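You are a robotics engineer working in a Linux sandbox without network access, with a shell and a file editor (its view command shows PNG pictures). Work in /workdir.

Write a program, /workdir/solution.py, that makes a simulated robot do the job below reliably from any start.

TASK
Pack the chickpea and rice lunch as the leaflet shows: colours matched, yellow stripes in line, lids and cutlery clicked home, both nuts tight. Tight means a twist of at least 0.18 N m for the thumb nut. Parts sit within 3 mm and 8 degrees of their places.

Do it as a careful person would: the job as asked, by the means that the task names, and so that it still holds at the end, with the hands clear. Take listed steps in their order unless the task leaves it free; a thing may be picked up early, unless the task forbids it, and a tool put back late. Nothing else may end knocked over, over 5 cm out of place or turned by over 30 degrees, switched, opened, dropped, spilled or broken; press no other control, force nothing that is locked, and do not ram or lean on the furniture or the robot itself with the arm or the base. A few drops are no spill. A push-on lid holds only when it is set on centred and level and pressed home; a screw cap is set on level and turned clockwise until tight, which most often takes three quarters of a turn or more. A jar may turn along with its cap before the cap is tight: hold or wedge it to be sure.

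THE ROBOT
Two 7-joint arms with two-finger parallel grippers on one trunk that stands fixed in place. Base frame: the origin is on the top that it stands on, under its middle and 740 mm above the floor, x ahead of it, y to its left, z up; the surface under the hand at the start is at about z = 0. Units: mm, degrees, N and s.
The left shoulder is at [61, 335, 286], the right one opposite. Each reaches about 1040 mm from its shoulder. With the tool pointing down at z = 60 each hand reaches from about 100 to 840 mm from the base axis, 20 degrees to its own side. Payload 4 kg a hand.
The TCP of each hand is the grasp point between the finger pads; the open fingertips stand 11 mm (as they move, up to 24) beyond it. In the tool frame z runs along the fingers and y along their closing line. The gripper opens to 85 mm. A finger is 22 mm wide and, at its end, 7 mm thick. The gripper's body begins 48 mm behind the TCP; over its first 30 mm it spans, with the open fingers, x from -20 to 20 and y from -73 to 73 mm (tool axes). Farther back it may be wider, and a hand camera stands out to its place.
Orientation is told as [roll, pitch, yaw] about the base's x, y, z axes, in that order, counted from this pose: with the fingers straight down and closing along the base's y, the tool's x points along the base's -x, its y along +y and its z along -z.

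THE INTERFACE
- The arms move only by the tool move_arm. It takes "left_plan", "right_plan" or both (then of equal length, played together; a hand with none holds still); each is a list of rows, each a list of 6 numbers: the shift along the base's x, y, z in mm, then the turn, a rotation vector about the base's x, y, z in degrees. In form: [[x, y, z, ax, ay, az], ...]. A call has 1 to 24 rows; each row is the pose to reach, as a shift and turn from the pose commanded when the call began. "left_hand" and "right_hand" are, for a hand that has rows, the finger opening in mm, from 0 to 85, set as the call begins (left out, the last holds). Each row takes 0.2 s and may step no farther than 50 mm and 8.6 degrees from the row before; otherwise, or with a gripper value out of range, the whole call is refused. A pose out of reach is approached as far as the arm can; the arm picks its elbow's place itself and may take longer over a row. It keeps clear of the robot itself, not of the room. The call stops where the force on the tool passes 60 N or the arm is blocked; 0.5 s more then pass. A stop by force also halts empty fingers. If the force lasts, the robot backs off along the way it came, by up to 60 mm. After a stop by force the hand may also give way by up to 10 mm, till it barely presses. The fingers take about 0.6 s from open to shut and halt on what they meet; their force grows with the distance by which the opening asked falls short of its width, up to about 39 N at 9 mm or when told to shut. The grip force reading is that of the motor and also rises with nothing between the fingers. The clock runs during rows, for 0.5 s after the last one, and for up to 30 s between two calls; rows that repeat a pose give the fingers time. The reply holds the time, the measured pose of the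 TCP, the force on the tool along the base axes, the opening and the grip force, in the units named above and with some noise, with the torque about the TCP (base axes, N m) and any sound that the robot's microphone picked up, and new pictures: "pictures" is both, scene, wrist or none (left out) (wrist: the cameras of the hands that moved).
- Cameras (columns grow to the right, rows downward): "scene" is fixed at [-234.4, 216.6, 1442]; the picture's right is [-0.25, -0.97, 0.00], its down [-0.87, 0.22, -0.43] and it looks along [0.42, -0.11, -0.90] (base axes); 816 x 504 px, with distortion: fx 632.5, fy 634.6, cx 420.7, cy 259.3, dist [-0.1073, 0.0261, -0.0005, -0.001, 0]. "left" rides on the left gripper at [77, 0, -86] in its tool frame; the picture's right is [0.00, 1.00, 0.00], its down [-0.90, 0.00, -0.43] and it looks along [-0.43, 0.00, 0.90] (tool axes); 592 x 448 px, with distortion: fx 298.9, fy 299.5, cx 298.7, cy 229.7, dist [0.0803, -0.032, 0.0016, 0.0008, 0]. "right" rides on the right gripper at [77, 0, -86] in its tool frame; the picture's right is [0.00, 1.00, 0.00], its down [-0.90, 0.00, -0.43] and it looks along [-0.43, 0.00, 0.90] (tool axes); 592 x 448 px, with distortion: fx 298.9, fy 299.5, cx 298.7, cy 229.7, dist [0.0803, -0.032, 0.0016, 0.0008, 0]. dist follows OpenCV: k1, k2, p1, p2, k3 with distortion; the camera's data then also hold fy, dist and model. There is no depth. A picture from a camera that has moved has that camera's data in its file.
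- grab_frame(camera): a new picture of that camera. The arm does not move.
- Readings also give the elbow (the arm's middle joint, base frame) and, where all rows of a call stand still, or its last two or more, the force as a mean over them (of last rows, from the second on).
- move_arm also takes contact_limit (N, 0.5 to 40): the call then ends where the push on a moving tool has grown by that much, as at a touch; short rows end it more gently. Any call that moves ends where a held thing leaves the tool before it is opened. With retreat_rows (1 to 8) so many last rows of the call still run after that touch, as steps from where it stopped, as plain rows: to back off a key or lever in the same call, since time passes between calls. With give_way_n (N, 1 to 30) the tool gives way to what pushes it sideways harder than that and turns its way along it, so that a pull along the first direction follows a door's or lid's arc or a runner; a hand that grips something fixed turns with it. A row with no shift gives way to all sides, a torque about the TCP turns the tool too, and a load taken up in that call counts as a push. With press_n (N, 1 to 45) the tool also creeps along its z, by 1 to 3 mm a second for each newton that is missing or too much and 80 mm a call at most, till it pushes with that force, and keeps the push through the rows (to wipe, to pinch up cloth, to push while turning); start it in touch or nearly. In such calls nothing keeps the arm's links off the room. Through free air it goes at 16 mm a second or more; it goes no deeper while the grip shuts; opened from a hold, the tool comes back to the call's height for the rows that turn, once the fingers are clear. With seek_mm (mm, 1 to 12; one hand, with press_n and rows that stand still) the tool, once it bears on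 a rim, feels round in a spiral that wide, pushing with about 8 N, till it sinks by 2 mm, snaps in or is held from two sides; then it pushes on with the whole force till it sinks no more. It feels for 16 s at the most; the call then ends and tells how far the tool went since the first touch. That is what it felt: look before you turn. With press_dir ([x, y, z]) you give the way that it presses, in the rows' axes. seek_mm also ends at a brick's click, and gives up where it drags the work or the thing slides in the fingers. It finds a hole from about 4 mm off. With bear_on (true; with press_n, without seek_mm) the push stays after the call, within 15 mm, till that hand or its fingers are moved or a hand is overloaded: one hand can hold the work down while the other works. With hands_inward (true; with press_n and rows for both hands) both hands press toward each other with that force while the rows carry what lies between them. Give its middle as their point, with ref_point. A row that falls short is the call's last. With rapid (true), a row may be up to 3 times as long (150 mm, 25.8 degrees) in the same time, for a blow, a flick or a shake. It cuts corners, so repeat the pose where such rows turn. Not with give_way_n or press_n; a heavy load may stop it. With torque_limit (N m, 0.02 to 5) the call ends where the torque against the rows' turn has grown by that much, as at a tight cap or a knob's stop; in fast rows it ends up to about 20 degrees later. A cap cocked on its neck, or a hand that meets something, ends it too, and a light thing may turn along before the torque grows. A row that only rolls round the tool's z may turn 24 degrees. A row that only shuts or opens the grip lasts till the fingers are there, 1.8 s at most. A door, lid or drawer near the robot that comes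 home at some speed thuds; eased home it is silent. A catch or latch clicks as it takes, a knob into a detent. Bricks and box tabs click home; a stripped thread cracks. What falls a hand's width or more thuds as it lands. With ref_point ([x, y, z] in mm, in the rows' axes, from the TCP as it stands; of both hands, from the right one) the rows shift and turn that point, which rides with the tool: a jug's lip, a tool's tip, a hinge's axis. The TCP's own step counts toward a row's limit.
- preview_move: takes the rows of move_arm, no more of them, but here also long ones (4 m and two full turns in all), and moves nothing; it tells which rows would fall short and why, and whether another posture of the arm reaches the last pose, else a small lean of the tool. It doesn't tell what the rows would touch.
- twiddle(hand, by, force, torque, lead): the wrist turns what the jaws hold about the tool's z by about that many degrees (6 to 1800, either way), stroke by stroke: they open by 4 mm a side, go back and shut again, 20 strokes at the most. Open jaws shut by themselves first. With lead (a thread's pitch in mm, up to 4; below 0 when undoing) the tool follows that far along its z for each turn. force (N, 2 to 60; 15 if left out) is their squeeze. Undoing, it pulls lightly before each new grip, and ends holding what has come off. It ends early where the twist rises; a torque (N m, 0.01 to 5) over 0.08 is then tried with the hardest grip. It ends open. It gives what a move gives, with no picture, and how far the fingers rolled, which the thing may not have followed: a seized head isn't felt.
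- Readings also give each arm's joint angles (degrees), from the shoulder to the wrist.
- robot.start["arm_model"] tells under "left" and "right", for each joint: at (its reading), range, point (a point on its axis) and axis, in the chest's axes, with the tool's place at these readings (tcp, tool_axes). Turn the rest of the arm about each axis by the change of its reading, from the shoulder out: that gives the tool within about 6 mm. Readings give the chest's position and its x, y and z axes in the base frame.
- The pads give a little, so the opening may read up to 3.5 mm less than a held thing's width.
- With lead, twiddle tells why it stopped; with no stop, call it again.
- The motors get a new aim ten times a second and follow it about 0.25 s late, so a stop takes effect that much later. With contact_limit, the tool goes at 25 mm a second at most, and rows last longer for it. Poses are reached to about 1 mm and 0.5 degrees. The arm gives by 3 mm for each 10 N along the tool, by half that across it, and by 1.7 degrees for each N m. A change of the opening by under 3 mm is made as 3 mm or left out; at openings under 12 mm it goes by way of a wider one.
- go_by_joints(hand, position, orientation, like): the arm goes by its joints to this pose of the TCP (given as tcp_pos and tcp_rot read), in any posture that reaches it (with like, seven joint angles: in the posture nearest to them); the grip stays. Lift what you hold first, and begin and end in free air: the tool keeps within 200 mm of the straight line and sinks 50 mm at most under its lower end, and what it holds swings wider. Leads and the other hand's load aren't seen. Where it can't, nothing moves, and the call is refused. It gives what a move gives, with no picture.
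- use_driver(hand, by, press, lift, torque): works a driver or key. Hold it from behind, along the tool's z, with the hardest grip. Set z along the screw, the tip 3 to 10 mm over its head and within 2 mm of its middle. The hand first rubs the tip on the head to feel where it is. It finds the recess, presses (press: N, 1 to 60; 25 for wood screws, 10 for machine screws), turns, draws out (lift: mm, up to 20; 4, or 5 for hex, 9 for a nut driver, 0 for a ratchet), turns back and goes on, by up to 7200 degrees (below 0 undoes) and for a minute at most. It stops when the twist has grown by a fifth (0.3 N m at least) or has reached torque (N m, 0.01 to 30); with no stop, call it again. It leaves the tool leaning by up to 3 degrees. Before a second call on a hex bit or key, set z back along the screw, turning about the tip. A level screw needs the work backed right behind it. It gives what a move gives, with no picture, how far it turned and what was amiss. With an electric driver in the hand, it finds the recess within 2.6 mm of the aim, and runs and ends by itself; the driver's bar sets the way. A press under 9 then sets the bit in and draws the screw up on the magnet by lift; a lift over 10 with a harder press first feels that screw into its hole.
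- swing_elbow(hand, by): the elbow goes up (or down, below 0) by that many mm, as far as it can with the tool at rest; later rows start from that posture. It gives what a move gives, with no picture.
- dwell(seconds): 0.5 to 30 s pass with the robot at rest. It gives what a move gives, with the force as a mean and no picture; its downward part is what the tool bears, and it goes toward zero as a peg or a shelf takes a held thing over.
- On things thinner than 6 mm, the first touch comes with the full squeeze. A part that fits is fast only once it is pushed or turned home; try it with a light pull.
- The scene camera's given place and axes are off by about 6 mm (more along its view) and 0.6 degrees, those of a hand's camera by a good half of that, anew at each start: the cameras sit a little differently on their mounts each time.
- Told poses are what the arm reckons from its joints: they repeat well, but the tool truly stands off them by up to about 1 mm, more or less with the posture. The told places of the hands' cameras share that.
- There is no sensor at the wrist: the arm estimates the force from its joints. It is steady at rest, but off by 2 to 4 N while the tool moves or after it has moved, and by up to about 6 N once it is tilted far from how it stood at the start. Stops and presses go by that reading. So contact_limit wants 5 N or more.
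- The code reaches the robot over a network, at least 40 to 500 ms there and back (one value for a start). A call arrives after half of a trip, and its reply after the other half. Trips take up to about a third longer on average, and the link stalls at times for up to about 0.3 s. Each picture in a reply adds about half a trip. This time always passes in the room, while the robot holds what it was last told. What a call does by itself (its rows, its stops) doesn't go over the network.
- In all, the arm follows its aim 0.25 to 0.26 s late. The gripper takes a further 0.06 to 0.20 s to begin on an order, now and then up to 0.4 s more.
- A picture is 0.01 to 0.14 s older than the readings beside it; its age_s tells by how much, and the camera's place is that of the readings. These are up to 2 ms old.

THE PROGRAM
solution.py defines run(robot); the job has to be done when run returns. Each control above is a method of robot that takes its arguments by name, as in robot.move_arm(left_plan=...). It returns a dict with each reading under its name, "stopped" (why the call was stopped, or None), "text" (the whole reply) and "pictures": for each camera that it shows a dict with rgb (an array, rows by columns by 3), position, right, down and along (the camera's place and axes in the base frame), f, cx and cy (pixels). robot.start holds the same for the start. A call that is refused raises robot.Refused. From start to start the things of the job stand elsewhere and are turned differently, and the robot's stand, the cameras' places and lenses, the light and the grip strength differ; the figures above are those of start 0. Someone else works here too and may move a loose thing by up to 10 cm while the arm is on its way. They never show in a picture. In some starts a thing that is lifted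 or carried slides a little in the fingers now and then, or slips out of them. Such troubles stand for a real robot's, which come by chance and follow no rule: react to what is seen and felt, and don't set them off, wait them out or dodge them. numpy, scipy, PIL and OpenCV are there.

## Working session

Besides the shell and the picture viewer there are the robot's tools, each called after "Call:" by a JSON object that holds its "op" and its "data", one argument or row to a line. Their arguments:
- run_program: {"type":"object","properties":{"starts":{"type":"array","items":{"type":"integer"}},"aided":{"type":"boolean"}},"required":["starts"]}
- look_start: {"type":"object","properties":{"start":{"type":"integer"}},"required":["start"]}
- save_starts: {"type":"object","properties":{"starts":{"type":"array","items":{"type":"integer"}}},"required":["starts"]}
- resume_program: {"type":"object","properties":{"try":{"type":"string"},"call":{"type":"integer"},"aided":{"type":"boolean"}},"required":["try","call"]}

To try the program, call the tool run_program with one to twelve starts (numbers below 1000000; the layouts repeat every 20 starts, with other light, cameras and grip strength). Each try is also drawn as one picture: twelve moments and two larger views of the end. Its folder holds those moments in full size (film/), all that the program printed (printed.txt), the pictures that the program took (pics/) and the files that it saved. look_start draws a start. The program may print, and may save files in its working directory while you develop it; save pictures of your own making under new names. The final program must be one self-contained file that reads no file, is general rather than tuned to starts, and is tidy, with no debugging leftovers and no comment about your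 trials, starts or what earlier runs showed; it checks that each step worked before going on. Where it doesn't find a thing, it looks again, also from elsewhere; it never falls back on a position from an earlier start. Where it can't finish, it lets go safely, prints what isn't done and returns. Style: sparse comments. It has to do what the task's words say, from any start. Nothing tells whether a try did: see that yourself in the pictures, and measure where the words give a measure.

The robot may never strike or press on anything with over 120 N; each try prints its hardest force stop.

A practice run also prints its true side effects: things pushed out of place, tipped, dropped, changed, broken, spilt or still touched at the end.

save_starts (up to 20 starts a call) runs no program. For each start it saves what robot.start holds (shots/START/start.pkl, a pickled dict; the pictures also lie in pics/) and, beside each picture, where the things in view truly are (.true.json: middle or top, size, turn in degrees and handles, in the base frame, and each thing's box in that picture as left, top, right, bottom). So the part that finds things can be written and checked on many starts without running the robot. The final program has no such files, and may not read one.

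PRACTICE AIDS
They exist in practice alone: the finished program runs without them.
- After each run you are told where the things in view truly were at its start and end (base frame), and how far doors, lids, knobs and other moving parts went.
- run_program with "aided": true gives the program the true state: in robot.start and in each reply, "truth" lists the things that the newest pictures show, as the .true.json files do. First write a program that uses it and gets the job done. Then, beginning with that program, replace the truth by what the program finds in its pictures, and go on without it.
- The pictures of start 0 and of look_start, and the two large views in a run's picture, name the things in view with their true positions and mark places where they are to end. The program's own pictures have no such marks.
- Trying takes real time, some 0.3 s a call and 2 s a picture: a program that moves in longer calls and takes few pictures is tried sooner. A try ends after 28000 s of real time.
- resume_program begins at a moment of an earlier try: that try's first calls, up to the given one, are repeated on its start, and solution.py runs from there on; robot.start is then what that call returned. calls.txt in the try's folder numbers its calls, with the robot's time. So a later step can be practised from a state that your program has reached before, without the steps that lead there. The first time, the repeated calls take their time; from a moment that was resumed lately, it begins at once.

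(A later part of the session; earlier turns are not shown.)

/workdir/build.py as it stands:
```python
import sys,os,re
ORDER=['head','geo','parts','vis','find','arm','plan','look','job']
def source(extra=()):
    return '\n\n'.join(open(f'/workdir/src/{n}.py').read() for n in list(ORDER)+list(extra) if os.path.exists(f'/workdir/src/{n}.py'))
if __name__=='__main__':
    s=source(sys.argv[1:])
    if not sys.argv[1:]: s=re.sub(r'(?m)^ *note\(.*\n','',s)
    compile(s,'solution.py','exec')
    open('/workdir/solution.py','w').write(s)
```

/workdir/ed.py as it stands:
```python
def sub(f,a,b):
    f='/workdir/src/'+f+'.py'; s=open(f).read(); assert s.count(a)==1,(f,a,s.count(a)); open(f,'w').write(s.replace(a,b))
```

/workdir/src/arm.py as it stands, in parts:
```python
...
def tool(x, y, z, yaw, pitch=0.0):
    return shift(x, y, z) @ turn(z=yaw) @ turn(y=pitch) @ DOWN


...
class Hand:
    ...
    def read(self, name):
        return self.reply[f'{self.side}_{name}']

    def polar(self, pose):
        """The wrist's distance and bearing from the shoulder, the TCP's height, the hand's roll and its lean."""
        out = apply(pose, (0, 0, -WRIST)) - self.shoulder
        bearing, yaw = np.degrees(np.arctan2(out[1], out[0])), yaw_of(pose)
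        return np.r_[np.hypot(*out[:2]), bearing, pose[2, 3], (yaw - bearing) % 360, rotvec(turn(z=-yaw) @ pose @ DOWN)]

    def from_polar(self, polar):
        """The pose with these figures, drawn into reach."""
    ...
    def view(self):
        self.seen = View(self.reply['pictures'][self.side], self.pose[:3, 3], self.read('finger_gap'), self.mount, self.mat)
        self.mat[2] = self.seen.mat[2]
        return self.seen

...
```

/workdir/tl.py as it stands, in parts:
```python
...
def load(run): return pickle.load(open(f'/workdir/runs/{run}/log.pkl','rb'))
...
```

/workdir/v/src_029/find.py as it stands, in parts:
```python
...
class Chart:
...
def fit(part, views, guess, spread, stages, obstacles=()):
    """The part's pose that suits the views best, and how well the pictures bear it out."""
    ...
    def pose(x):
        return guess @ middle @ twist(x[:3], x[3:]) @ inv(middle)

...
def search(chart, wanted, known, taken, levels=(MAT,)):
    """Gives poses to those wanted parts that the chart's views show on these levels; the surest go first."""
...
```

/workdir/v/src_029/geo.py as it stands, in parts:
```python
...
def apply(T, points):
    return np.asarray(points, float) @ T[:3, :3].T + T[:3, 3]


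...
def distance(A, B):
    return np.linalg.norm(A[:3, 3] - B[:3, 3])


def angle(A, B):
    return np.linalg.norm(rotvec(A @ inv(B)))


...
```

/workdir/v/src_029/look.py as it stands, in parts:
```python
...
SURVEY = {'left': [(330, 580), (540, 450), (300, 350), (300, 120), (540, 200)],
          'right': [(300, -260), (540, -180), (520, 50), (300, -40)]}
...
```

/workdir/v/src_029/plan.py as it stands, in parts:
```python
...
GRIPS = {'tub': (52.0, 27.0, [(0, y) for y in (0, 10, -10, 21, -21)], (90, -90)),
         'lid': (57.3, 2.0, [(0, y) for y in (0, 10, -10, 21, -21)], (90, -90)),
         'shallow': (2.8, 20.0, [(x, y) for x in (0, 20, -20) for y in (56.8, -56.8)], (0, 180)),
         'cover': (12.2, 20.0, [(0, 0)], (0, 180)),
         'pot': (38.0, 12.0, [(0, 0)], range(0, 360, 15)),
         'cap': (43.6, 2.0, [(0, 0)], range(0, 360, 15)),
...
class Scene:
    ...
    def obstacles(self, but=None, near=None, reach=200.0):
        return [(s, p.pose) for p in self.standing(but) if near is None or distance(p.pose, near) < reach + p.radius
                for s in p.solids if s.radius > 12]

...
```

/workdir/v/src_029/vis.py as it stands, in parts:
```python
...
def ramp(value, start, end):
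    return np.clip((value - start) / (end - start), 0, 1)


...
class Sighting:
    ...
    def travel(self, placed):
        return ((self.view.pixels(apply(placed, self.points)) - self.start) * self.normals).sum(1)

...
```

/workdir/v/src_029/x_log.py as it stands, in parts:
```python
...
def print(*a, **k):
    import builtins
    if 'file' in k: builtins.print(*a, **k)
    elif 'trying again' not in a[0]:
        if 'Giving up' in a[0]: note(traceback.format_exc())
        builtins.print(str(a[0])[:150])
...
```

```bash
cd /workdir; grep -n -B8 -A22 "nut slipped" runs/016_start4/log.txt | cut -c1-210 | head -80; grep -n -B6 -A30 "white tub slipped" runs/026_start81/log.txt | cut -c1-200 | head -60
```

```text
144-TROUBLE the left arm did not get through (stopped in row 8 (left hand): the force on the tool passed its limit at 76 N (the readings are from after the stop); the commanded pose is now the measured one)
145-put down nut [552.5 329.7 29.7 y120.0 t9.5]
146-  call 181 move_arm stopped in row 7 (left hand): the force on the tool passed its limit at 71 N (the readings are from after the stop); the commanded pose is now the measured one []
147-TROUBLE the left arm did not get through (stopped in row 7 (left hand): the force on the tool passed its limit at 71 N (the readings are from after the stop); the commanded pose is now the measured one)
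148-put down nut [555.2 330.3 29.7 y90.0 t9.5]
149-  call 183 move_arm stopped in row 5 (left hand): the force on the tool passed its limit at 66 N (the readings are from after the stop); the commanded pose is now the measured one []
150-TROUBLE the left arm did not get through (stopped in row 5 (left hand): the force on the tool passed its limit at 66 N (the readings are from after the stop); the commanded pose is now the measured one)
151-put down nut [555.2 330.3 29.7 y90.0 t9.5]
152:TROUBLE the nut slipped out of the fingers
153-  call 187 move_arm stopped in row 3 (left hand): the held thing left the tool; the commanded pose is now the measured one []
154-cpu 34.92
51-  view 35 call 117 left [372.5 9.7 54.0 y30.6 t0.1] (0.44 -0.36 0.22) [32, 40, -20, 105, 20, 39, 86]
52-before [-0.1 0.0 0.0 y-0.1 t0.0] 0.68 False 0.61
53-grip white tub 52.10 41.30 [1.3, -0.6, 1.8]
54-  view 36 call 118 left [372.5 9.7 54.4 y30.6 t0.2] (0.44 -0.36 0.62) [32, 40, -20, 104, 20, 39, 86]
55-held (0.27 -0.04 0.55)
56-  call 121 move_arm stopped in row 20 (left hand): the held thing left the tool; the commanded pose is now the measured one ['heard: thud']
57:TROUBLE the white tub slipped out of the fingers
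58-  view 37 call 123 left [418.4 98.5 269.7 y76.4 t0.1] (-0.10 -0.05 -0.15) [22, 19, -14, 91, 5, 70, 66]
59-  view 38 call 126 left [418.7 98.4 269.8 y-143.6 t0.3] (0.05 -0.10 -0.10) [41, 18, 11, 92, -4, 70, -66]
60-  view 39 call 129 left [359.9 520.3 330.4 y60.3 t0.3] (-0.05 0.15 0.20) [-27, 6, 6, 96, -1, 78, 153]
61-  view 40 call 131 left [569.9 390.1 330.0 y59.9 t0.1] (-0.05 0.05 0.00) [-6, 28, 2, 65, -1, 87, 128]
62-  view 41 call 133 left [329.9 290.1 329.9 y60.0 t0.1] (-0.05 0.05 -0.05) [4, -5, -4, 107, 0, 78, 112]
63-  view 42 call 135 left [329.8 60.0 330.0 y60.0 t0.1] (-0.10 0.00 0.00) [27, 11, -22, 90, 4, 79, 71]
64-  view 43 call 137 left [570.1 140.3 330.4 y60.0 t0.1] (0.05 0.15 0.20) [14, 34, -14, 56, 8, 91, 95]
65-  view 44 call 143 right [330.3 -320.6 329.4 y-59.9 t0.1] (0.15 -0.30 -0.30) [-14, -5, -14, 107, -1, 78, 120]
66-  view 45 call 145 right [570.1 -239.9 329.8 y-59.9 t0.1] (0.05 0.05 -0.10) [1, 30, -17, 63, 8, 88, 104]
67-  view 46 call 147 right [549.9 -9.8 329.9 y-60.0 t0.2] (-0.05 0.10 -0.05) [27, 42, -17, 43, 11, 97, 82]
68-  view 47 call 149 right [330.4 -100.5 329.7 y-60.0 t0.1] (0.20 -0.25 -0.15) [21, 8, -22, 95, 3, 78, 77]
69-located white tub None
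70-TROUBLE the white tub is nowhere to be seen
71-  view 48 call 152 right [418.6 98.6 269.8 y160.5 t0.2] (0.00 -0.00 -0.10) [52, 36, 4, 63, -3, 82, -68]
72-  view 49 call 155 right [418.4 98.5 270.3 y-59.5 t0.2] (-0.10 -0.05 0.15) [37, 38, -27, 62, 17, 83, 60]
73-  view 50 call 161 left [330.5 579.7 329.6 y90.1 t0.2] (0.25 -0.15 -0.20) [-42, 8, 1, 94, 0, 78, 133]
74-  view 51 call 163 left [540.4 450.0 330.0 y90.1 t0.2] (0.20 0.00 0.00) [-18, 26, -6, 69, 3, 85, 102]
75-  view 52 call 165 left [299.8 349.7 329.5 y90.1 t0.0] (-0.10 -0.15 -0.25) [-16, -9, -9, 110, -1, 79, 97]
76-  view 53 call 167 left [300.2 119.9 330.1 y90.1 t0.1] (0.10 -0.05 0.05) [7, 3, -36, 100, 2, 78, 47]
77-  view 54 call 169 left [540.1 200.6 329.9 y90.1 t0.1] (0.05 0.30 -0.05) [-1, 29, -28, 68, 13, 87, 65]
78-  view 55 call 175 right [300.1 -259.6 329.8 y-89.9 t0.2] (0.05 0.20 -0.10) [-10, -8, -21, 109, -3, 78, 79]
79-  view 56 call 177 right [540.7 -179.4 330.0 y-89.9 t0.1] (0.35 0.30 0.00) [4, 29, -23, 66, 11, 87, 64]
80-  view 57 call 179 right [519.4 50.0 330.3 y-90.0 t0.1] (-0.30 0.00 0.15) [33, 44, -22, 38, 15, 99, 44]
81-  view 58 call 181 right [300.6 -40.3 329.5 y-90.0 t0.1] (0.30 -0.15 -0.25) [28, 11, -27, 91, 5, 79, 34]
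82-located white tub None
83-TROUBLE the white tub is nowhere to be seen
84-  view 59 call 183 right [418.8 98.9 270.8 y160.5 t0.1] (0.10 0.15 0.40) [49, 36, -2, 62, 1, 82, -70]
85-  view 60 call 186 right [418.4 98.8 270.3 y-59.5 t0.2] (-0.10 0.10 0.15) [34, 40, -34, 62, 22, 84, 56]
86-  view 61 call 192 left [285.2 640.2 330.2 y119.7 t0.1] (0.10 0.10 0.10) [-59, 10, -6, 90, 1, 79, 113]
87-  view 62 call 194 left [494.6 510.0 330.2 y119.7 t0.1] (-0.20 0.00 0.10) [-33, 23, -16, 74, 6, 84, 78]
```

```bash
cd /workdir; grep -n -A14 "^232 \|^233 " runs/030_start108/replies.txt | cut -c1-260 | head -50; cat sv.py; python3 sv.py 026_start81 37,38 o 1.3
```

```text
3333:232 move_arm {'contact_limit': 18} => t: 463.6
3334-left_tcp_pos: [573.6, 515.8, 75.5]
3335-left_tcp_rot: [-0.1, 0.1, 80.5]
3336-left_force: [1.1, -1.1, 0.4]
3337-left_moment: [0.18, 0.09, -0.18]
3338-left_finger_gap: 0.0
3339-left_grip_force: 29.1
3340-left_joint angles: [-22.3, 45.6, -3.9, 83.0, 3.3, 51.4, 117.0]
3341-left_elbow: [336.0, 449.1, 580.2]
3342-right_tcp_pos: [90.3, -789.6, 379.9]
3343-right_tcp_rot: [0.0, -0.2, 120.1]
3344-right_force: [0.3, -0.1, 0.4]
3345-right_moment: [0.11, -0.01, 0.04]
3346-right_finger_gap: 85.1
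3347-right_grip_force: 0.0
--
3354:233 preview_move {} => every row is in reach
3355-234 move_arm {'left_hand': 85.0, 'pictures': 'wrist'} => t: 467.2
3356-left_tcp_pos: [517.4, 525.0, 269.8]
3357-left_tcp_rot: [0.0, -0.2, 132.7]
3358-left_force: [0.3, -0.6, -1.0]
3359-left_mean force: [0.23, -0.7, -0.81]
3360-left_moment: [0.07, -0.2, -0.07]
3361-left_finger_gap: 84.8
3362-left_grip_force: 0.0
3363-left_joint angles: [-17.5, 27.3, 9.2, 77.7, -4.1, 75.4, 74.0]
3364-left_elbow: [243.2, 393.2, 659.0]
3365-right_tcp_pos: [90.3, -789.7, 379.9]
3366-right_tcp_rot: [0.0, -0.2, 120.1]
3367-right_force: [0.3, -0.2, 0.5]
3368-right_mean force: [0.36, -0.08, 0.5]
from lib import *
import sys
V=runviews(sys.argv[1]); ids=[int(a) for a in sys.argv[2].split(',')]; mode=sys.argv[3] if len(sys.argv)>3 else 'o'
S=float(sys.argv[4]) if len(sys.argv)>4 else 1.5; box=[int(a) for a in sys.argv[5].split(',')] if len(sys.argv)>5 else [0,0,592,448]
ims=[overlay(V[i],S,box) if mode=='o' else cv2.resize(V[i].rgb.astype(np.uint8)[box[1]:box[3],box[0]:box[2]],None,fx=S,fy=S,interpolation=cv2.INTER_CUBIC) for i in ids]
sheet(ims,'a',min(len(ims),max(1,int(1850/ims[0].shape[1]))),labels=ids)
```

View /workdir/v/a.png

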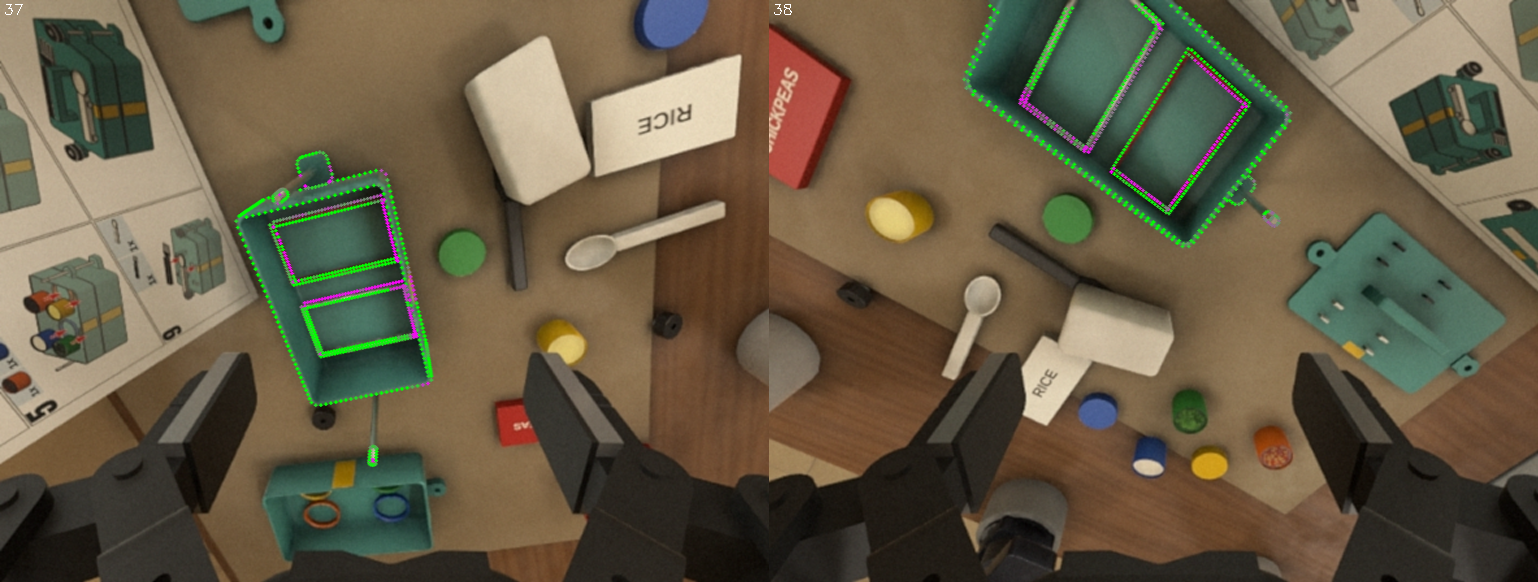

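```bash
cd /workdir; grep -n -B8 -A16 "no room to look" runs/030_start99/log.txt | cut -c1-190; grep -n -B14 -A10 "does not go into" runs/030_start104/log.txt | cut -c1-170; grep -n -B32 "does not go into" runs/030_start104/log.txt | grep -v hop | cut -c1-170
```

```text
342-  hop 0 0 [-0.4 -0.3 3.0 y0.0 t0.1] [-0.8, -1.7, -1.1]
343-  down [-0.7 -0.4 1.3 y0.0 t0.1] [-1.3, -0.7, 0.7]
344-  call 464 move_arm stopped in row 7 (left hand): the force on the tool changed by as much as was asked; the commanded pose now li ['heard: snap']
345-  press 14 [495.6 143.7 94.0 y135.1 t0.1] True
346-  view 135 call 468 left [495.2 143.4 194.4 y150.1 t0.0] (-0.04 -0.18 0.19) [23, 28, -1, 91, 0, 61, 7]
347-box [468.7 99.1 6.0 y-89.6 t0.0] [-0.1 0.0 -0.0 y0.0 t0.0] 0.68
348-RESULT blue cap [-0.1 0.0 -0.0 y-0.0 t0.0] 0.74
349-===== green cap 5.77 left [4.2 4.2 28.7 y-135.0 t30.0] 0.00 True
350:TROUBLE there is no room to look from
351-===== green cap 5.90 left [4.2 4.2 28.7 y45.0 t30.0] 0.00 True
352-  view 136 call 471 left [209.5 -361.5 114.2 y47.0 t29.3] (0.15 0.08 -0.20) [51, 62, -38, 58, 8, 53, 61]
353-  view 137 call 474 left [177.4 -397.1 91.6 y47.1 t29.5] (-0.34 0.02 -0.19) [66, 61, -10, 54, -22, 53, 74]
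354-measure green cap [180.1 -394.7 0.5 y3.7 t0.4] 0.96 [180.2 -394.7 0.0 y3.0 t0.0] 0.95 False
355-  view 138 call 480 left [184.3 -390.6 28.9 y48.0 t30.0] (0.18 -0.26 0.17) [65, 66, -11, 57, -24, 46, 79]
356-before [0.1 0.2 0.0 y-0.2 t0.0] 0.79 False 0.36
357-grip green cap 43.70 31.30 [0.7, 1.5, 1.7]
358-  view 139 call 481 left [184.3 -390.5 28.8 y48.0 t30.0] (0.18 -0.16 0.07) [65, 66, -11, 57, -24, 46, 79]
359-held (-0.16 -0.00 0.05)
360-  view 140 call 485 left [387.6 129.2 180.4 y-164.9 t30.0] (0.03 0.11 -0.23) [112, 35, 85, 129, -28, 28, -27]
361-hold 0.71 (-0.13 -0.06 -0.01) 0.75 (1.29 -0.06 -1.58) 0.64 0.95
362-box [469.0 99.1 6.0 y-89.6 t0.0] [0.0 0.3 -0.0 y0.1 t0.0] 0.73
363-  view 141 call 488 left [437.8 142.3 138.7 y-164.5 t30.0] (-0.05 -0.16 -0.08) [74, 25, 38, 127, 32, 17, -85]
364-hold 0.73 (-0.42 -0.03 -0.01) 0.79 (0.50 -0.08 -1.16) 0.74 0.90
365-box [468.8 99.0 6.0 y-89.6 t0.0] [0.1 -0.2 -0.0 y0.0 t0.0] 0.72
366-guide green pot [-0.1 0.1 -0.0 y-0.0 t0.0] 0.74
217-  hop -0.60 1.04 [0.4 -1.0 5.7 y-0.0 t0.0] [-0.4, -0.7, 0.0]
218-  hop -1.20 0.00 [1.1 0.4 5.9 y-0.1 t0.0] [-0.4, -0.9, -0.4]
219-  hop -0.60 -1.04 [0.2 1.3 5.5 y-0.1 t0.0] [-1.0, -1.0, 0.1]
220-  hop 0.60 -1.04 [-1.4 1.3 5.8 y-0.1 t0.0] [-1.7, -0.7, -0.1]
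221-  hop 2.40 0.00 [-1.7 -0.0 5.7 y-0.1 t0.0] [-1.6, -0.1, -0.2]
222-  hop 1.94 1.41 [-1.0 -1.2 5.9 y-0.0 t0.1] [-1.6, -0.9, 0.1]
223-  hop 0.74 2.28 [-0.0 -1.9 5.6 y-0.0 t0.0] [-0.7, -1.6, 0.8]
224-  hop -0.74 2.28 [1.0 -1.8 5.9 y-0.1 t0.0] [-0.8, -0.5, 0.2]
225-  hop -1.94 1.41 [1.7 -0.6 5.8 y-0.0 t0.0] [-0.3, -0.6, -0.2]
226-  hop -2.40 0.00 [2.0 0.7 5.9 y-0.0 t0.0] [-0.9, -0.1, 0.0]
227-  hop -1.94 -1.41 [1.0 1.7 5.7 y-0.1 t0.0] [-0.4, 0.0, 1.1]
228-  hop -0.74 -2.28 [0.1 2.0 5.5 y-0.1 t0.0] [-0.6, -0.8, 0.2]
229-  hop 0.74 -2.28 [-1.0 1.7 5.7 y-0.1 t0.0] [-1.0, -0.1, -0.3]
230-  hop 1.94 -1.41 [-1.4 1.4 5.6 y-0.1 t0.0] [-1.2, 0.2, 0.4]
231:TROUBLE the blue pot does not go into its place
232-put down blue pot [504.6 350.0 40.8 y-74.9 t0.1]
233-===== green pot 0.28 left [0.0 0.0 34.9 y-0.0 t0.0] 0.00 True
234-  view 91 call 364 left [389.9 -187.5 148.4 y-0.4 t1.4] (0.14 0.02 -0.06) [44, 52, -31, 62, 26, 71, 108]
235-  view 92 call 366 left [333.4 -186.1 97.3 y0.5 t1.7] (-0.10 0.06 0.18) [48, 51, -30, 74, 27, 61, 99]
236-measure green pot [344.3 -185.9 5.3 y-3.7 t1.1] 0.80 [343.6 -185.9 6.0 y-1.8 t0.0] 0.75 True
237-  view 93 call 372 left [343.7 -185.5 40.4 y13.1 t0.1] (0.09 0.40 -0.53) [48, 56, -26, 73, 26, 57, 89]
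238-before [0.1 0.3 -0.0 y-0.1 t0.0] 0.64 False 0.67
239-grip green pot 38.00 31.60 [0.1, -1.7, 1.2]
240-  view 94 call 373 left [343.7 -185.6 40.7 y13.1 t0.1] (0.09 0.30 -0.23) [48, 56, -26, 73, 26, 56, 89]
241-held (-0.04 0.26 -0.22)
199-  view 85 call 303 left [377.0 -91.8 144.4 y15.8 t0.7] (-0.35 -0.19 -0.02) [38, 41, -26, 83, 20, 60, 96]
200-  view 86 call 305 left [325.6 -107.1 93.8 y15.9 t0.6] (0.08 -0.10 -0.01) [44, 43, -25, 90, 22, 52, 88]
201-measure blue pot [334.6 -103.7 5.8 y-1.3 t0.1] 0.80 [334.5 -103.8 6.0 y-2.0 t0.0] 0.80 True
202-  view 87 call 311 left [334.6 -103.6 40.4 y13.4 t0.1] (0.07 0.16 -0.54) [44, 48, -23, 91, 24, 46, 90]
203-before [0.4 0.2 -0.0 y-0.3 t0.0] 0.60 False 0.57
204-grip blue pot 37.20 32.10 [-0.6, -1.1, 0.2]
205-  view 88 call 312 left [334.7 -103.8 40.8 y12.9 t0.1] (0.17 -0.04 -0.14) [44, 48, -23, 91, 24, 46, 90]
206-held (-0.11 0.36 -0.13)
207-  view 89 call 316 left [453.6 195.9 193.1 y-178.3 t0.1] (0.15 0.30 0.12) [29, 22, 14, 103, -6, 57, -14]
208-hold 0.52 (0.01 -0.03 0.00) 0.52 (-1.03 0.03 0.85) 1.04 0.58
209-box [465.0 150.2 6.0 y-88.4 t0.0] [0.1 1.5 0.0 y0.0 t0.0] 0.80
210-  view 90 call 318 left [489.7 196.3 120.8 y-178.3 t0.1] (-0.04 0.01 -0.00) [26, 32, 14, 102, -10, 48, -10]
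211-hold 0.42 (0.19 -0.05 -0.00) 0.43 (-0.08 -0.05 0.07) 0.40 0.44
212-box [464.8 149.9 6.0 y-88.4 t0.0] [0.3 -0.2 0.0 y-0.0 t0.0] 0.67
213-guide shallow [-0.1 0.1 0.0 y0.0 t0.0] 0.70
231:TROUBLE the blue pot does not go into its place
```

```bash
cd /workdir; grep -H -B7 -A4 "not between the fingers" runs/030_*/log.txt | cut -d/ -f2- | sed 's/log.txt//' | cut -c1-175; grep -n -B12 -A12 "make room" runs/030_start107/log.txt | cut -c1-170
```

```text
030_start105/-RESULT green pot [-0.5 0.1 -0.0 y0.0 t0.0] 0.86
030_start105/-===== yellow pot 0.48 right [0.0 0.0 34.9 y-0.0 t0.0] 0.00 True
030_start105/-  view 69 call 235 right [308.3 158.3 148.3 y-2.0 t1.6] (0.08 0.18 0.29) [44, 44, -34, 79, 25, 63, 97]
030_start105/-  view 70 call 237 right [252.1 158.8 98.2 y-2.0 t1.6] (-0.19 -0.15 -0.01) [49, 45, -32, 88, 27, 54, 89]
030_start105/-measure yellow pot [262.4 158.7 5.9 y-2.3 t0.4] 0.87 [262.2 158.7 6.0 y-5.2 t0.0] 0.88 True
030_start105/-  view 71 call 243 right [261.5 158.6 40.9 y-5.2 t0.4] (-0.70 -0.10 -0.04) [52, 51, -27, 88, 29, 49, 85]
030_start105/-before [0.3 0.1 0.0 y0.0 t0.0] 0.02 False 0.71
030_start105/:TROUBLE the yellow pot is not between the fingers
030_start105/-  view 72 call 246 right [262.6 158.3 269.9 y178.0 t0.4] (0.20 -0.20 -0.05) [74, 32, 12, 71, -7, 78, -64]
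030_start105/-  view 73 call 249 right [261.8 158.8 269.3 y-42.4 t0.3] (-0.20 0.05 -0.35) [57, 34, -20, 69, 11, 79, 62]
030_start105/-located yellow pot [267.8 68.7 3.8 y-3.0 t0.7]
030_start105/-===== yellow pot 0.28 right [0.0 0.0 34.9 y-0.0 t0.0] 0.00 True
--
030_start107/-RESULT red tub [-0.1 0.3 -0.0 y0.1 t0.0] 0.79
030_start107/-===== white lid 3.16 left [0.0 -21.0 21.7 y90.0 t0.0] 0.00 True
030_start107/-  view 40 call 128 left [320.9 320.8 137.8 y168.2 t1.7] (0.11 -0.13 -0.02) [-6, 10, -7, 134, 0, 35, 11]
030_start107/-  view 41 call 130 left [374.7 309.7 88.5 y168.1 t1.5] (0.07 0.03 -0.26) [-2, 23, -6, 129, 3, 27, 6]
030_start107/-measure white lid [344.8 316.7 8.7 y78.1 t8.1] 0.44 [344.6 315.7 6.0 y78.2 t0.0] 0.47 True
030_start107/-  view 42 call 136 left [365.2 312.1 33.0 y168.3 t0.2] (0.05 0.70 -0.01) [2, 32, -2, 133, 5, 16, 3]
030_start107/-before [-3.6 3.3 0.0 y2.2 t0.0] 0.06 True 5.32
030_start107/:TROUBLE the white lid is not between the fingers
030_start107/-  view 43 call 138 left [344.8 316.3 268.8 y106.0 t0.2] (0.10 0.30 -0.60) [-10, 0, -12, 114, 0, 66, 72]
030_start107/-  view 44 call 141 left [344.8 315.8 269.9 y-113.8 t0.1] (0.10 0.05 -0.05) [-8, 0, -11, 114, 0, 66, -69]
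030_start107/-located white lid [351.4 367.7 4.3 y76.9 t0.7]
030_start107/-===== white lid 3.11 left [0.0 -21.0 23.4 y90.0 t0.0] 0.00 True
--
030_start99/-RESULT green pot [-0.7 0.1 -0.0 y-0.0 t0.0] 0.86
030_start99/-===== orange pot 0.78 left [0.0 0.0 34.9 y-0.0 t0.0] 0.00 True
030_start99/-  view 96 call 332 left [383.0 -275.4 149.7 y-1.1 t1.0] (0.06 0.18 -0.02) [57, 64, -22, 32, 21, 87, 112]
030_start99/-  view 97 call 334 left [333.4 -286.6 98.2 y-1.1 t1.0] (0.13 -0.16 -0.21) [60, 63, -22, 42, 21, 77, 106]
030_start99/-measure orange pot [343.2 -286.6 5.9 y-3.1 t0.1] 0.91 [343.1 -286.6 6.0 y-1.2 t0.0] 0.91 True
030_start99/-  view 98 call 340 left [343.4 -287.1 41.0 y-1.2 t0.0] (0.30 -0.54 0.06) [58, 68, -22, 44, 21, 72, 107]
030_start99/-before [0.4 3.3 0.0 y-0.0 t0.0] 0.06 False 0.62
030_start99/:TROUBLE the orange pot is not between the fingers
030_start99/-  view 99 call 342 left [329.2 -255.3 270.4 y44.3 t0.1] (0.10 0.10 0.20) [61, 53, -17, 31, 13, 97, 66]
030_start99/-  view 100 call 345 left [328.6 -256.1 269.8 y-175.5 t0.2] (-0.20 -0.30 -0.10) [66, 52, 4, 32, -3, 96, -69]
030_start99/-located orange pot [379.1 -263.3 3.0 y-0.6 t0.3]
030_start99/-===== orange pot 0.68 left [0.0 0.0 34.9 y-0.0 t0.0] 0.00 True
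496-  view 181 call 747 right [439.8 185.0 159.3 y-89.9 t0.1] (-0.03 -0.01 -0.05) [50, 53, -11, 50, 9, 77, 32]
497-hold 0.87 (0.09 0.01 0.02) 0.90 (0.64 0.02 -0.62) 0.81 0.94
498-box [475.5 160.3 6.0 y-90.5 t0.0] [0.2 0.0 0.0 y-0.2 t0.0] 0.54
499-guide cover [-0.0 0.0 0.0 y0.2 t0.0] 0.56
500-  hop 0 0 [0.2 -0.4 3.4 y0.1 t0.1] [0.3, -1.1, 1.5]
501-  down [-0.4 -0.4 1.4 y0.2 t0.1] [0.5, -0.5, 1.3]
502-  press 14 [439.3 161.1 118.4 y-90.1 t0.1] False
503-  call 752 move_arm stopped in row 12 (right hand): the force on the tool changed by as much as was asked; the commanded pose now  ['heard: snap']
504-  press 24 [439.0 161.3 117.0 y-90.3 t0.1] True
505-  view 182 call 756 right [440.0 160.6 216.8 y-90.0 t0.1] (0.19 -0.03 -0.10) [48, 48, -11, 51, 9, 82, 33]
506-box [475.3 160.9 6.0 y-90.6 t0.0] [-0.6 -0.2 -0.0 y-0.1 t0.0] 0.65
507-RESULT spoon [-0.6 -0.1 -0.0 y0.3 t0.0] 0.98
508:make room fork []
509-  view 183 call 758 right [343.1 135.8 269.7 y169.0 t0.1] (0.09 -0.11 -0.15) [64, 34, 10, 66, -6, 80, -65]
510-  view 184 call 761 right [342.7 136.3 269.8 y-51.0 t0.2] (-0.11 0.14 -0.10) [48, 36, -21, 65, 12, 81, 62]
511-located fork [344.4 136.9 5.3 y75.5 t4.2]
512-===== fork 2.28 left [-21.3 -0.0 28.3 y180.0 t10.0] 0.00 True
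513-  view 185 call 767 left [329.7 73.9 137.4 y-104.8 t9.7] (0.05 0.24 0.08) [71, 29, 33, 108, -12, 55, -108]
514-  view 186 call 769 left [341.4 125.2 143.5 y-104.8 t9.4] (-0.24 -0.11 0.01) [67, 25, 35, 113, -9, 52, -103]
515-measure fork [343.0 136.4 4.3 y75.8 t2.5] 0.64 [343.0 137.0 6.0 y75.6 t0.0] 0.64 True
516-  view 187 call 775 left [337.9 114.8 32.4 y-104.6 t0.2] (0.58 0.05 0.12) [53, 35, 22, 125, -30, 25, -83]
517-before [-0.8 -0.5 0.0 y-0.0 t0.0] 0.60 False 0.60
518-grip fork 14.00 33.00 [1.7, 0.3, 0.4]
519-  view 188 call 776 left [337.8 114.8 32.3 y-104.6 t0.2] (0.48 0.05 0.02) [53, 35, 22, 125, -30, 25, -83]
520-held (-1.25 0.29 0.01)
```

```bash
cd /workdir; python3 sv.py 030_start104 87,88,89,90 o 1.55 0,60,592,448; grep -n -A26 "===== blue pot" runs/030_start104/log.txt | tail -28 | cut -c1-150
```

```text
--
275:===== blue pot 0.42 left [0.0 0.0 34.9 y-0.0 t0.0] 0.00 True
276-  view 105 call 414 left [504.5 304.9 151.1 y-90.2 t0.3] (-0.23 0.08 0.08) [25, 31, 32, 101, -20, 54, -74]
277-  view 106 call 416 left [504.2 359.1 99.9 y-90.2 t0.3] (-0.13 -0.16 -0.02) [16, 35, 30, 104, -24, 47, -64]
278-measure blue pot [505.4 348.8 4.7 y-90.2 t0.8] 0.79 [505.1 349.5 6.0 y-90.7 t0.0] 0.76 True
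279-  view 107 call 422 left [504.8 349.4 40.3 y-90.7 t0.3] (-0.28 -0.11 -0.63) [15, 42, 27, 107, -29, 38, -60]
280-before [0.1 0.2 -0.0 y-0.2 t0.0] 0.60 False 0.70
281-grip blue pot 37.60 31.70 [-0.5, 0.0, 0.6]
282-  view 108 call 423 left [505.1 349.4 40.8 y-90.7 t0.3] (0.02 -0.11 -0.13) [15, 42, 27, 107, -29, 39, -60]
283-held (0.24 0.28 -0.13)
284-  view 109 call 426 left [437.4 164.8 192.7 y-148.2 t0.5] (0.02 0.08 -0.22) [36, 22, 18, 103, -8, 57, -47]
285-hold 0.52 (-0.07 0.14 0.01) 0.53 (-1.03 0.13 0.93) 0.73 0.58
286-box [465.0 150.4 6.0 y-88.5 t0.0] [-0.0 1.0 -0.0 y-0.1 t0.0] 0.78
287-  view 110 call 428 left [490.1 196.0 121.4 y-148.7 t0.5] (0.30 -0.07 0.28) [28, 32, 16, 102, -12, 48, -37]
288-hold 0.39 (0.14 0.17 0.00) 0.42 (1.18 0.13 -0.75) 0.90 0.42
289-box [464.9 150.1 6.0 y-88.5 t0.0] [0.3 -0.1 0.0 y0.0 t0.0] 0.65
290-guide shallow [0.0 0.0 0.0 y0.0 t0.0] 0.67
291-  hop 0 0 [-0.1 -0.2 0.8 y-0.2 t0.3] [-1.1, -1.4, 0.5]
292-  down [-0.4 -0.2 -0.0 y-0.3 t0.3] [-1.0, -0.5, 1.3]
293-  view 111 call 435 left [490.1 195.8 172.4 y-148.7 t0.1] (0.15 0.03 0.19) [30, 28, 18, 98, -10, 56, -39]
294-box [464.8 149.5 6.0 y-88.5 t0.0] [0.6 -0.1 -0.0 y-0.0 t0.0] 0.67
295-RESULT blue pot [-0.9 -0.4 -0.0 y0.0 t0.0] 0.73
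296-===== orange cap 1.50 right [-1.8 1.0 25.8 y-30.0 t10.0] 0.00 True
297-  view 112 call 441 right [210.3 34.3 139.9 y-25.9 t8.2] (0.25 0.15 -0.34) [48, 24, -30, 117, 27, 39, 58]
298-  view 113 call 443 right [164.3 59.1 88.0 y-26.0 t8.2] (0.02 0.11 -0.11) [61, 30, -24, 118, 35, 32, 42]
299-measure orange cap [181.7 54.2 6.3 y2.7 t16.1] 0.87 [179.5 53.7 6.0 y2.3 t0.0] 0.60 False
300-  view 114 call 449 right [172.7 52.6 30.8 y2.5 t6.3] (0.06 -0.41 0.28) [60, 40, -25, 118, 47, 29, 61]
301-before [-0.1 -0.3 -0.0 y0.1 t0.0] 0.72 False 0.50
```

View /workdir/v/a.png

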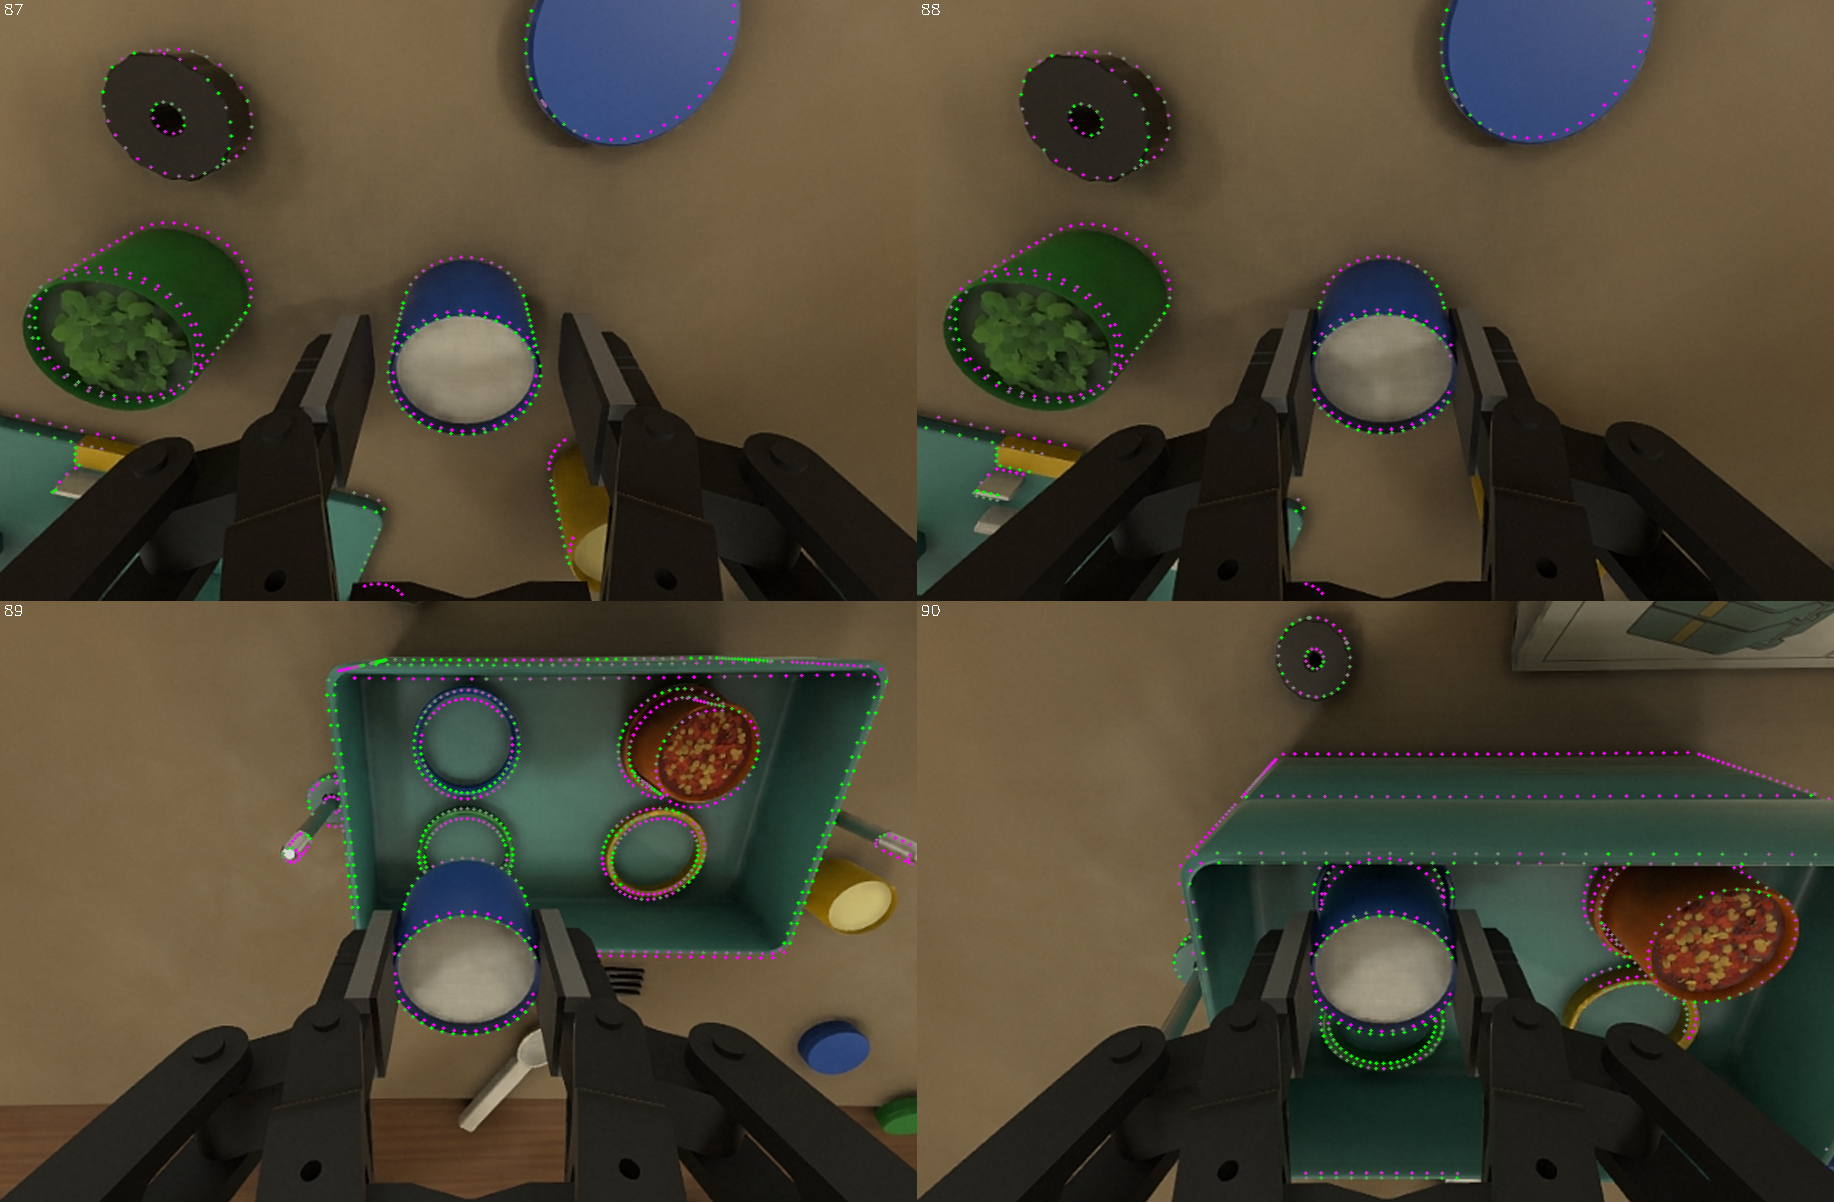

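```bash
cd /workdir; sed -n 213,217p runs/030_start104/log.txt | cut -c1-150; python3 - <<'E'
import re
t=open('runs/030_start104/replies.txt').read()
for blk in re.split(r'(?m)^(?=\d+ \w+ \{)',t):
    m=re.match(r'(\d+) (\w+) (\{.*?\}) =>',blk)
    if m and (318<=int(m[1])<=326 or 352<=int(m[1])<=361 or 428<=int(m[1])<=432):
        g=lambda k:(re.search(k+r': (.*)',blk) or [0,''])[1]
        print(m[1],m[2],m[3],g('left_tcp_pos'),g('left_force'),g('left_moment'),g('left_finger_gap'),(re.search(r'stopped in row \d+',blk) or [''])[0])
E
```

```text
guide shallow [-0.1 0.1 0.0 y0.0 t0.0] 0.70
  hop 0 0 [-0.4 0.0 5.6 y-0.1 t0.0] [-1.6, -1.0, 0.5]
  hop 1.20 0.00 [-1.2 -0.3 5.7 y-0.1 t0.0] [-1.6, -2.1, 1.4]
  hop 0.60 1.04 [-0.5 -1.3 5.8 y-0.1 t0.0] [-0.1, -0.9, 1.9]
  hop -0.60 1.04 [0.4 -1.0 5.7 y-0.0 t0.0] [-0.4, -0.7, 0.0]
318 move_arm {'pictures': 'wrist'} [489.7, 196.3, 120.8] [0.1, -1.2, 0.0] [0.37, 0.12, 0.0] 37.2 
319 move_arm {} [490.0, 196.4, 115.2] [-0.5, -1.1, 0.0] [0.31, 0.01, -0.04] 37.2 
320 move_arm {'contact_limit': 6} [490.0, 196.0, 112.4] [-1.6, -1.0, 0.5] [0.24, -0.1, -0.07] 37.2 stopped in row 7
321 move_arm {} [490.9, 196.2, 115.7] [-1.5, -1.4, -0.7] [0.31, -0.1, -0.26] 37.2 
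322 move_arm {'contact_limit': 6} [490.9, 196.1, 112.5] [-1.6, -2.1, 1.4] [0.41, -0.14, -0.12] 37.2 stopped in row 7
323 move_arm {} [490.8, 197.3, 115.0] [-0.5, -2.2, 0.6] [0.31, -0.03, -0.19] 37.2 
324 move_arm {'contact_limit': 6} [490.4, 197.2, 112.6] [-0.1, -0.9, 1.9] [0.19, 0.01, -0.04] 37.2 stopped in row 8
325 move_arm {} [488.7, 196.7, 114.7] [-0.4, -0.7, 0.3] [0.12, -0.05, 0.0] 37.2 
326 move_arm {'contact_limit': 6} [489.5, 197.1, 112.5] [-0.4, -0.7, 0.0] [0.17, 0.01, 0.04] 37.2 stopped in row 8
352 move_arm {'contact_limit': 6} [490.7, 194.4, 112.4] [-1.2, 0.2, 0.4] [0.16, -0.05, 0.03] 37.2 stopped in row 8
353 move_arm {} [491.9, 194.1, 123.4] [-1.1, -1.0, -1.0] [0.24, -0.11, -0.16] 37.2 
354 preview_move {}     
355 move_arm {} [504.8, 350.0, 118.8] [-0.2, -1.2, -0.1] [0.35, -0.03, -0.06] 37.2 
356 move_arm {} [504.6, 350.3, 100.3] [0.7, -1.2, -0.9] [0.33, 0.07, -0.01] 37.2 
357 move_arm {} [504.4, 349.7, 55.5] [-0.6, -0.8, -0.5] [0.15, -0.01, 0.12] 37.2 
358 move_arm {'contact_limit': 6} [504.5, 349.8, 46.6] [-1.6, -0.5, 0.4] [0.16, -0.13, 0.19] 37.2 stopped in row 8
359 move_arm {'left_hand': 45.0} [504.5, 349.8, 46.5] [-1.3, -0.6, -0.3] [0.14, -0.16, 0.19] 45.2 
360 move_arm {} [504.8, 349.3, 76.6] [-1.0, -0.7, -0.5] [0.24, -0.24, -0.13] 45.2 
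361 preview_move {}     
428 move_arm {'pictures': 'wrist'} [490.1, 196.0, 121.4] [0.4, -0.4, 1.0] [0.15, -0.05, -0.08] 37.6 
429 move_arm {} [489.3, 196.0, 114.5] [-0.1, -0.4, 0.3] [0.12, -0.12, 0.0] 37.6 
430 move_arm {'contact_limit': 6} [489.5, 195.9, 107.6] [-1.1, -1.4, 0.5] [0.18, -0.22, 0.17] 37.6 
431 move_arm {'contact_limit': 7} [489.7, 196.0, 106.8] [-1.0, -0.5, 1.3] [0.11, -0.09, 0.14] 37.6 stopped in row 5
432 move_arm {'left_hand': 45.0} [489.7, 196.0, 106.7] [-1.0, -0.9, 0.7] [0.14, -0.13, 0.15] 45.2 
```

```bash
cd /workdir; python3 - <<'E'
from ed import sub
sub('arm',"""            if self.load and self.read('finger_gap') < GRIPS[self.load.kind][0] / 2:
""","""            if self.load and ('left the tool' in self.reply['text'] or self.read('finger_gap') < GRIPS[self.load.kind][0] / 2):
""")
E
grep -h "left the tool" runs/0[123]*/log.txt | sed 's/call [0-9]*//; s/row [0-9]*//' | sort | uniq -c; for f in $(grep -l "left the tool" runs/0[23]*/log.txt); do grep -A3 "left the tool.*\]$" $f | grep -v "view\|^blocked" | grep -A1 "  call" | grep -v "^--" | cut -c1-70 | paste - - | awk -v f=$f '{print f, $0}' | cut -c1-170; done | grep -v slipped; awk 'length>125{print FILENAME": "FNR": "length}' src/{geo,parts,vis,find,arm,plan,look,job}.py | while read a b c; do sed -n "${b%:}p" ${a%:} | grep -v "note(" ; done
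```

```text
      5    move_arm stopped in  (left hand): the held thing left the tool; the commanded pose is now the measured one ['heard: thud']
     19    move_arm stopped in  (left hand): the held thing left the tool; the commanded pose is now the measured one []
      1    move_arm stopped in  (right hand): the held thing left the tool; the commanded pose is now the measured one ['heard: thud']
      4    move_arm stopped in  (right hand): the held thing left the tool; the commanded pose is now the measured one []
      1 <run_path>.Trouble: the right arm did not get through (stopped in  (right hand): the held thing left the tool; the commanded pose is now the measured one)
      1 blocked stopped in  (left hand): the held thing left the tool; the commanded pose is now the measured one [358.9 -88.1 197.9 y16.9 t0.0] [359.6 -88.2 197.6 y17.2 t0.1] 0.78 0.28 [42.8, 34.6, -19.3, 81.2, 11.7, 66.2, 99.3] [1.0, 0.8, 0.4]
runs/023_start52/log.txt   call 387 move_arm stopped in row 10 (left hand): the held thing left	TROUBLE the left arm did not get through
runs/030_start107/log.txt   call 237 move_arm stopped in row 10 (left hand): the held thing left	TROUBLE the left arm did not get through
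            x = x + np.linalg.solve(slopes.T * weight @ slopes + np.diag(spread ** -2), slopes.T @ (weight * miss) - x / spread ** 2)
            points = apply(pose @ solid.at, np.c_[solid.points - 1.3 * solid.normals, np.full(len(solid.points), solid.high)])
            if self.load and ('left the tool' in self.reply['text'] or self.read('finger_gap') < GRIPS[self.load.kind][0] / 2):
        return min(self.hands, key=lambda h: abs(np.hypot(*(pose[:2, 3] - h.shoulder[:2])) - 440) + 120 * (h is not self.busy))
        return [self.travel(hand, hand.from_polar(hand.polar(tool(x + dx, y + dy, 330, (90 + swing) * hand.sign))), 85, look=True)
        failed = sum(ramp(max(distance(pose, at), angle(pose, at)), 30, 10) for h, p, at in self.failures if h is hand and p is part)
        seen, support = fit(part, [hand.view()], part.pose, (2, 2, 0.05, 0.05, 0.05, 2), (5, 3, 1.5), self.obstacles(part, pose))
```

```bash
cd /workdir; python3 - <<'E'
from ed import sub
sub('arm',"""            if self.load and ('left the tool' in self.reply['text'] or self.read('finger_gap') < GRIPS[self.load.kind][0] / 2):
""","""            gone = 'left the tool' in (self.reply['stopped'] or '')
            if self.load and (gone or self.read('finger_gap') < GRIPS[self.load.kind][0] / 2):
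""")
sub('vis',"""            x = x + np.linalg.solve(slopes.T * weight @ slopes + np.diag(spread ** -2), slopes.T @ (weight * miss) - x / spread ** 2)
""","""            stiffness = slopes.T * weight @ slopes + np.diag(spread ** -2)
            x = x + np.linalg.solve(stiffness, slopes.T @ (weight * miss) - x / spread ** 2)
""")
sub('find',"""            points = apply(pose @ solid.at, np.c_[solid.points - 1.3 * solid.normals, np.full(len(solid.points), solid.high)])
""","""            top = np.c_[solid.points - 1.3 * solid.normals, np.full(len(solid.points), solid.high)]
            points = apply(pose @ solid.at, top)
""")
sub('look',"""        return min(self.hands, key=lambda h: abs(np.hypot(*(pose[:2, 3] - h.shoulder[:2])) - 440) + 120 * (h is not self.busy))
""","""        return min(self.hands,
                   key=lambda h: abs(np.hypot(*(pose[:2, 3] - h.shoulder[:2])) - 440) + 120 * (h is not self.busy))
""")
sub('look',"""        return [self.travel(hand, hand.from_polar(hand.polar(tool(x + dx, y + dy, 330, (90 + swing) * hand.sign))), 85, look=True)
                for hand in self.hands for x, y in SURVEY[hand.side]]
""","""        stations = [(hand, hand.polar(tool(x + dx, y + dy, 330, (90 + swing) * hand.sign)))
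                    for hand in self.hands for x, y in SURVEY[hand.side]]
        return [self.travel(hand, hand.from_polar(polar), 85, look=True) for hand, polar in stations]
""")
sub('job',"""        failed = sum(ramp(max(distance(pose, at), angle(pose, at)), 30, 10) for h, p, at in self.failures if h is hand and p is part)
""","""        failed = sum(ramp(max(distance(pose, at), angle(pose, at)), 30, 10)
                     for h, p, at in self.failures if h is hand and p is part)
""")
sub('job',"""        seen, support = fit(part, [hand.view()], part.pose, (2, 2, 0.05, 0.05, 0.05, 2), (5, 3, 1.5), self.obstacles(part, pose))
""","""        seen, support = fit(part, [hand.view()], part.pose, (2, 2, 0.05, 0.05, 0.05, 2), (5, 3, 1.5),
                            self.obstacles(part, pose))
""")
E
python3 build.py x_log x_fault
```

```text
(no output)
```

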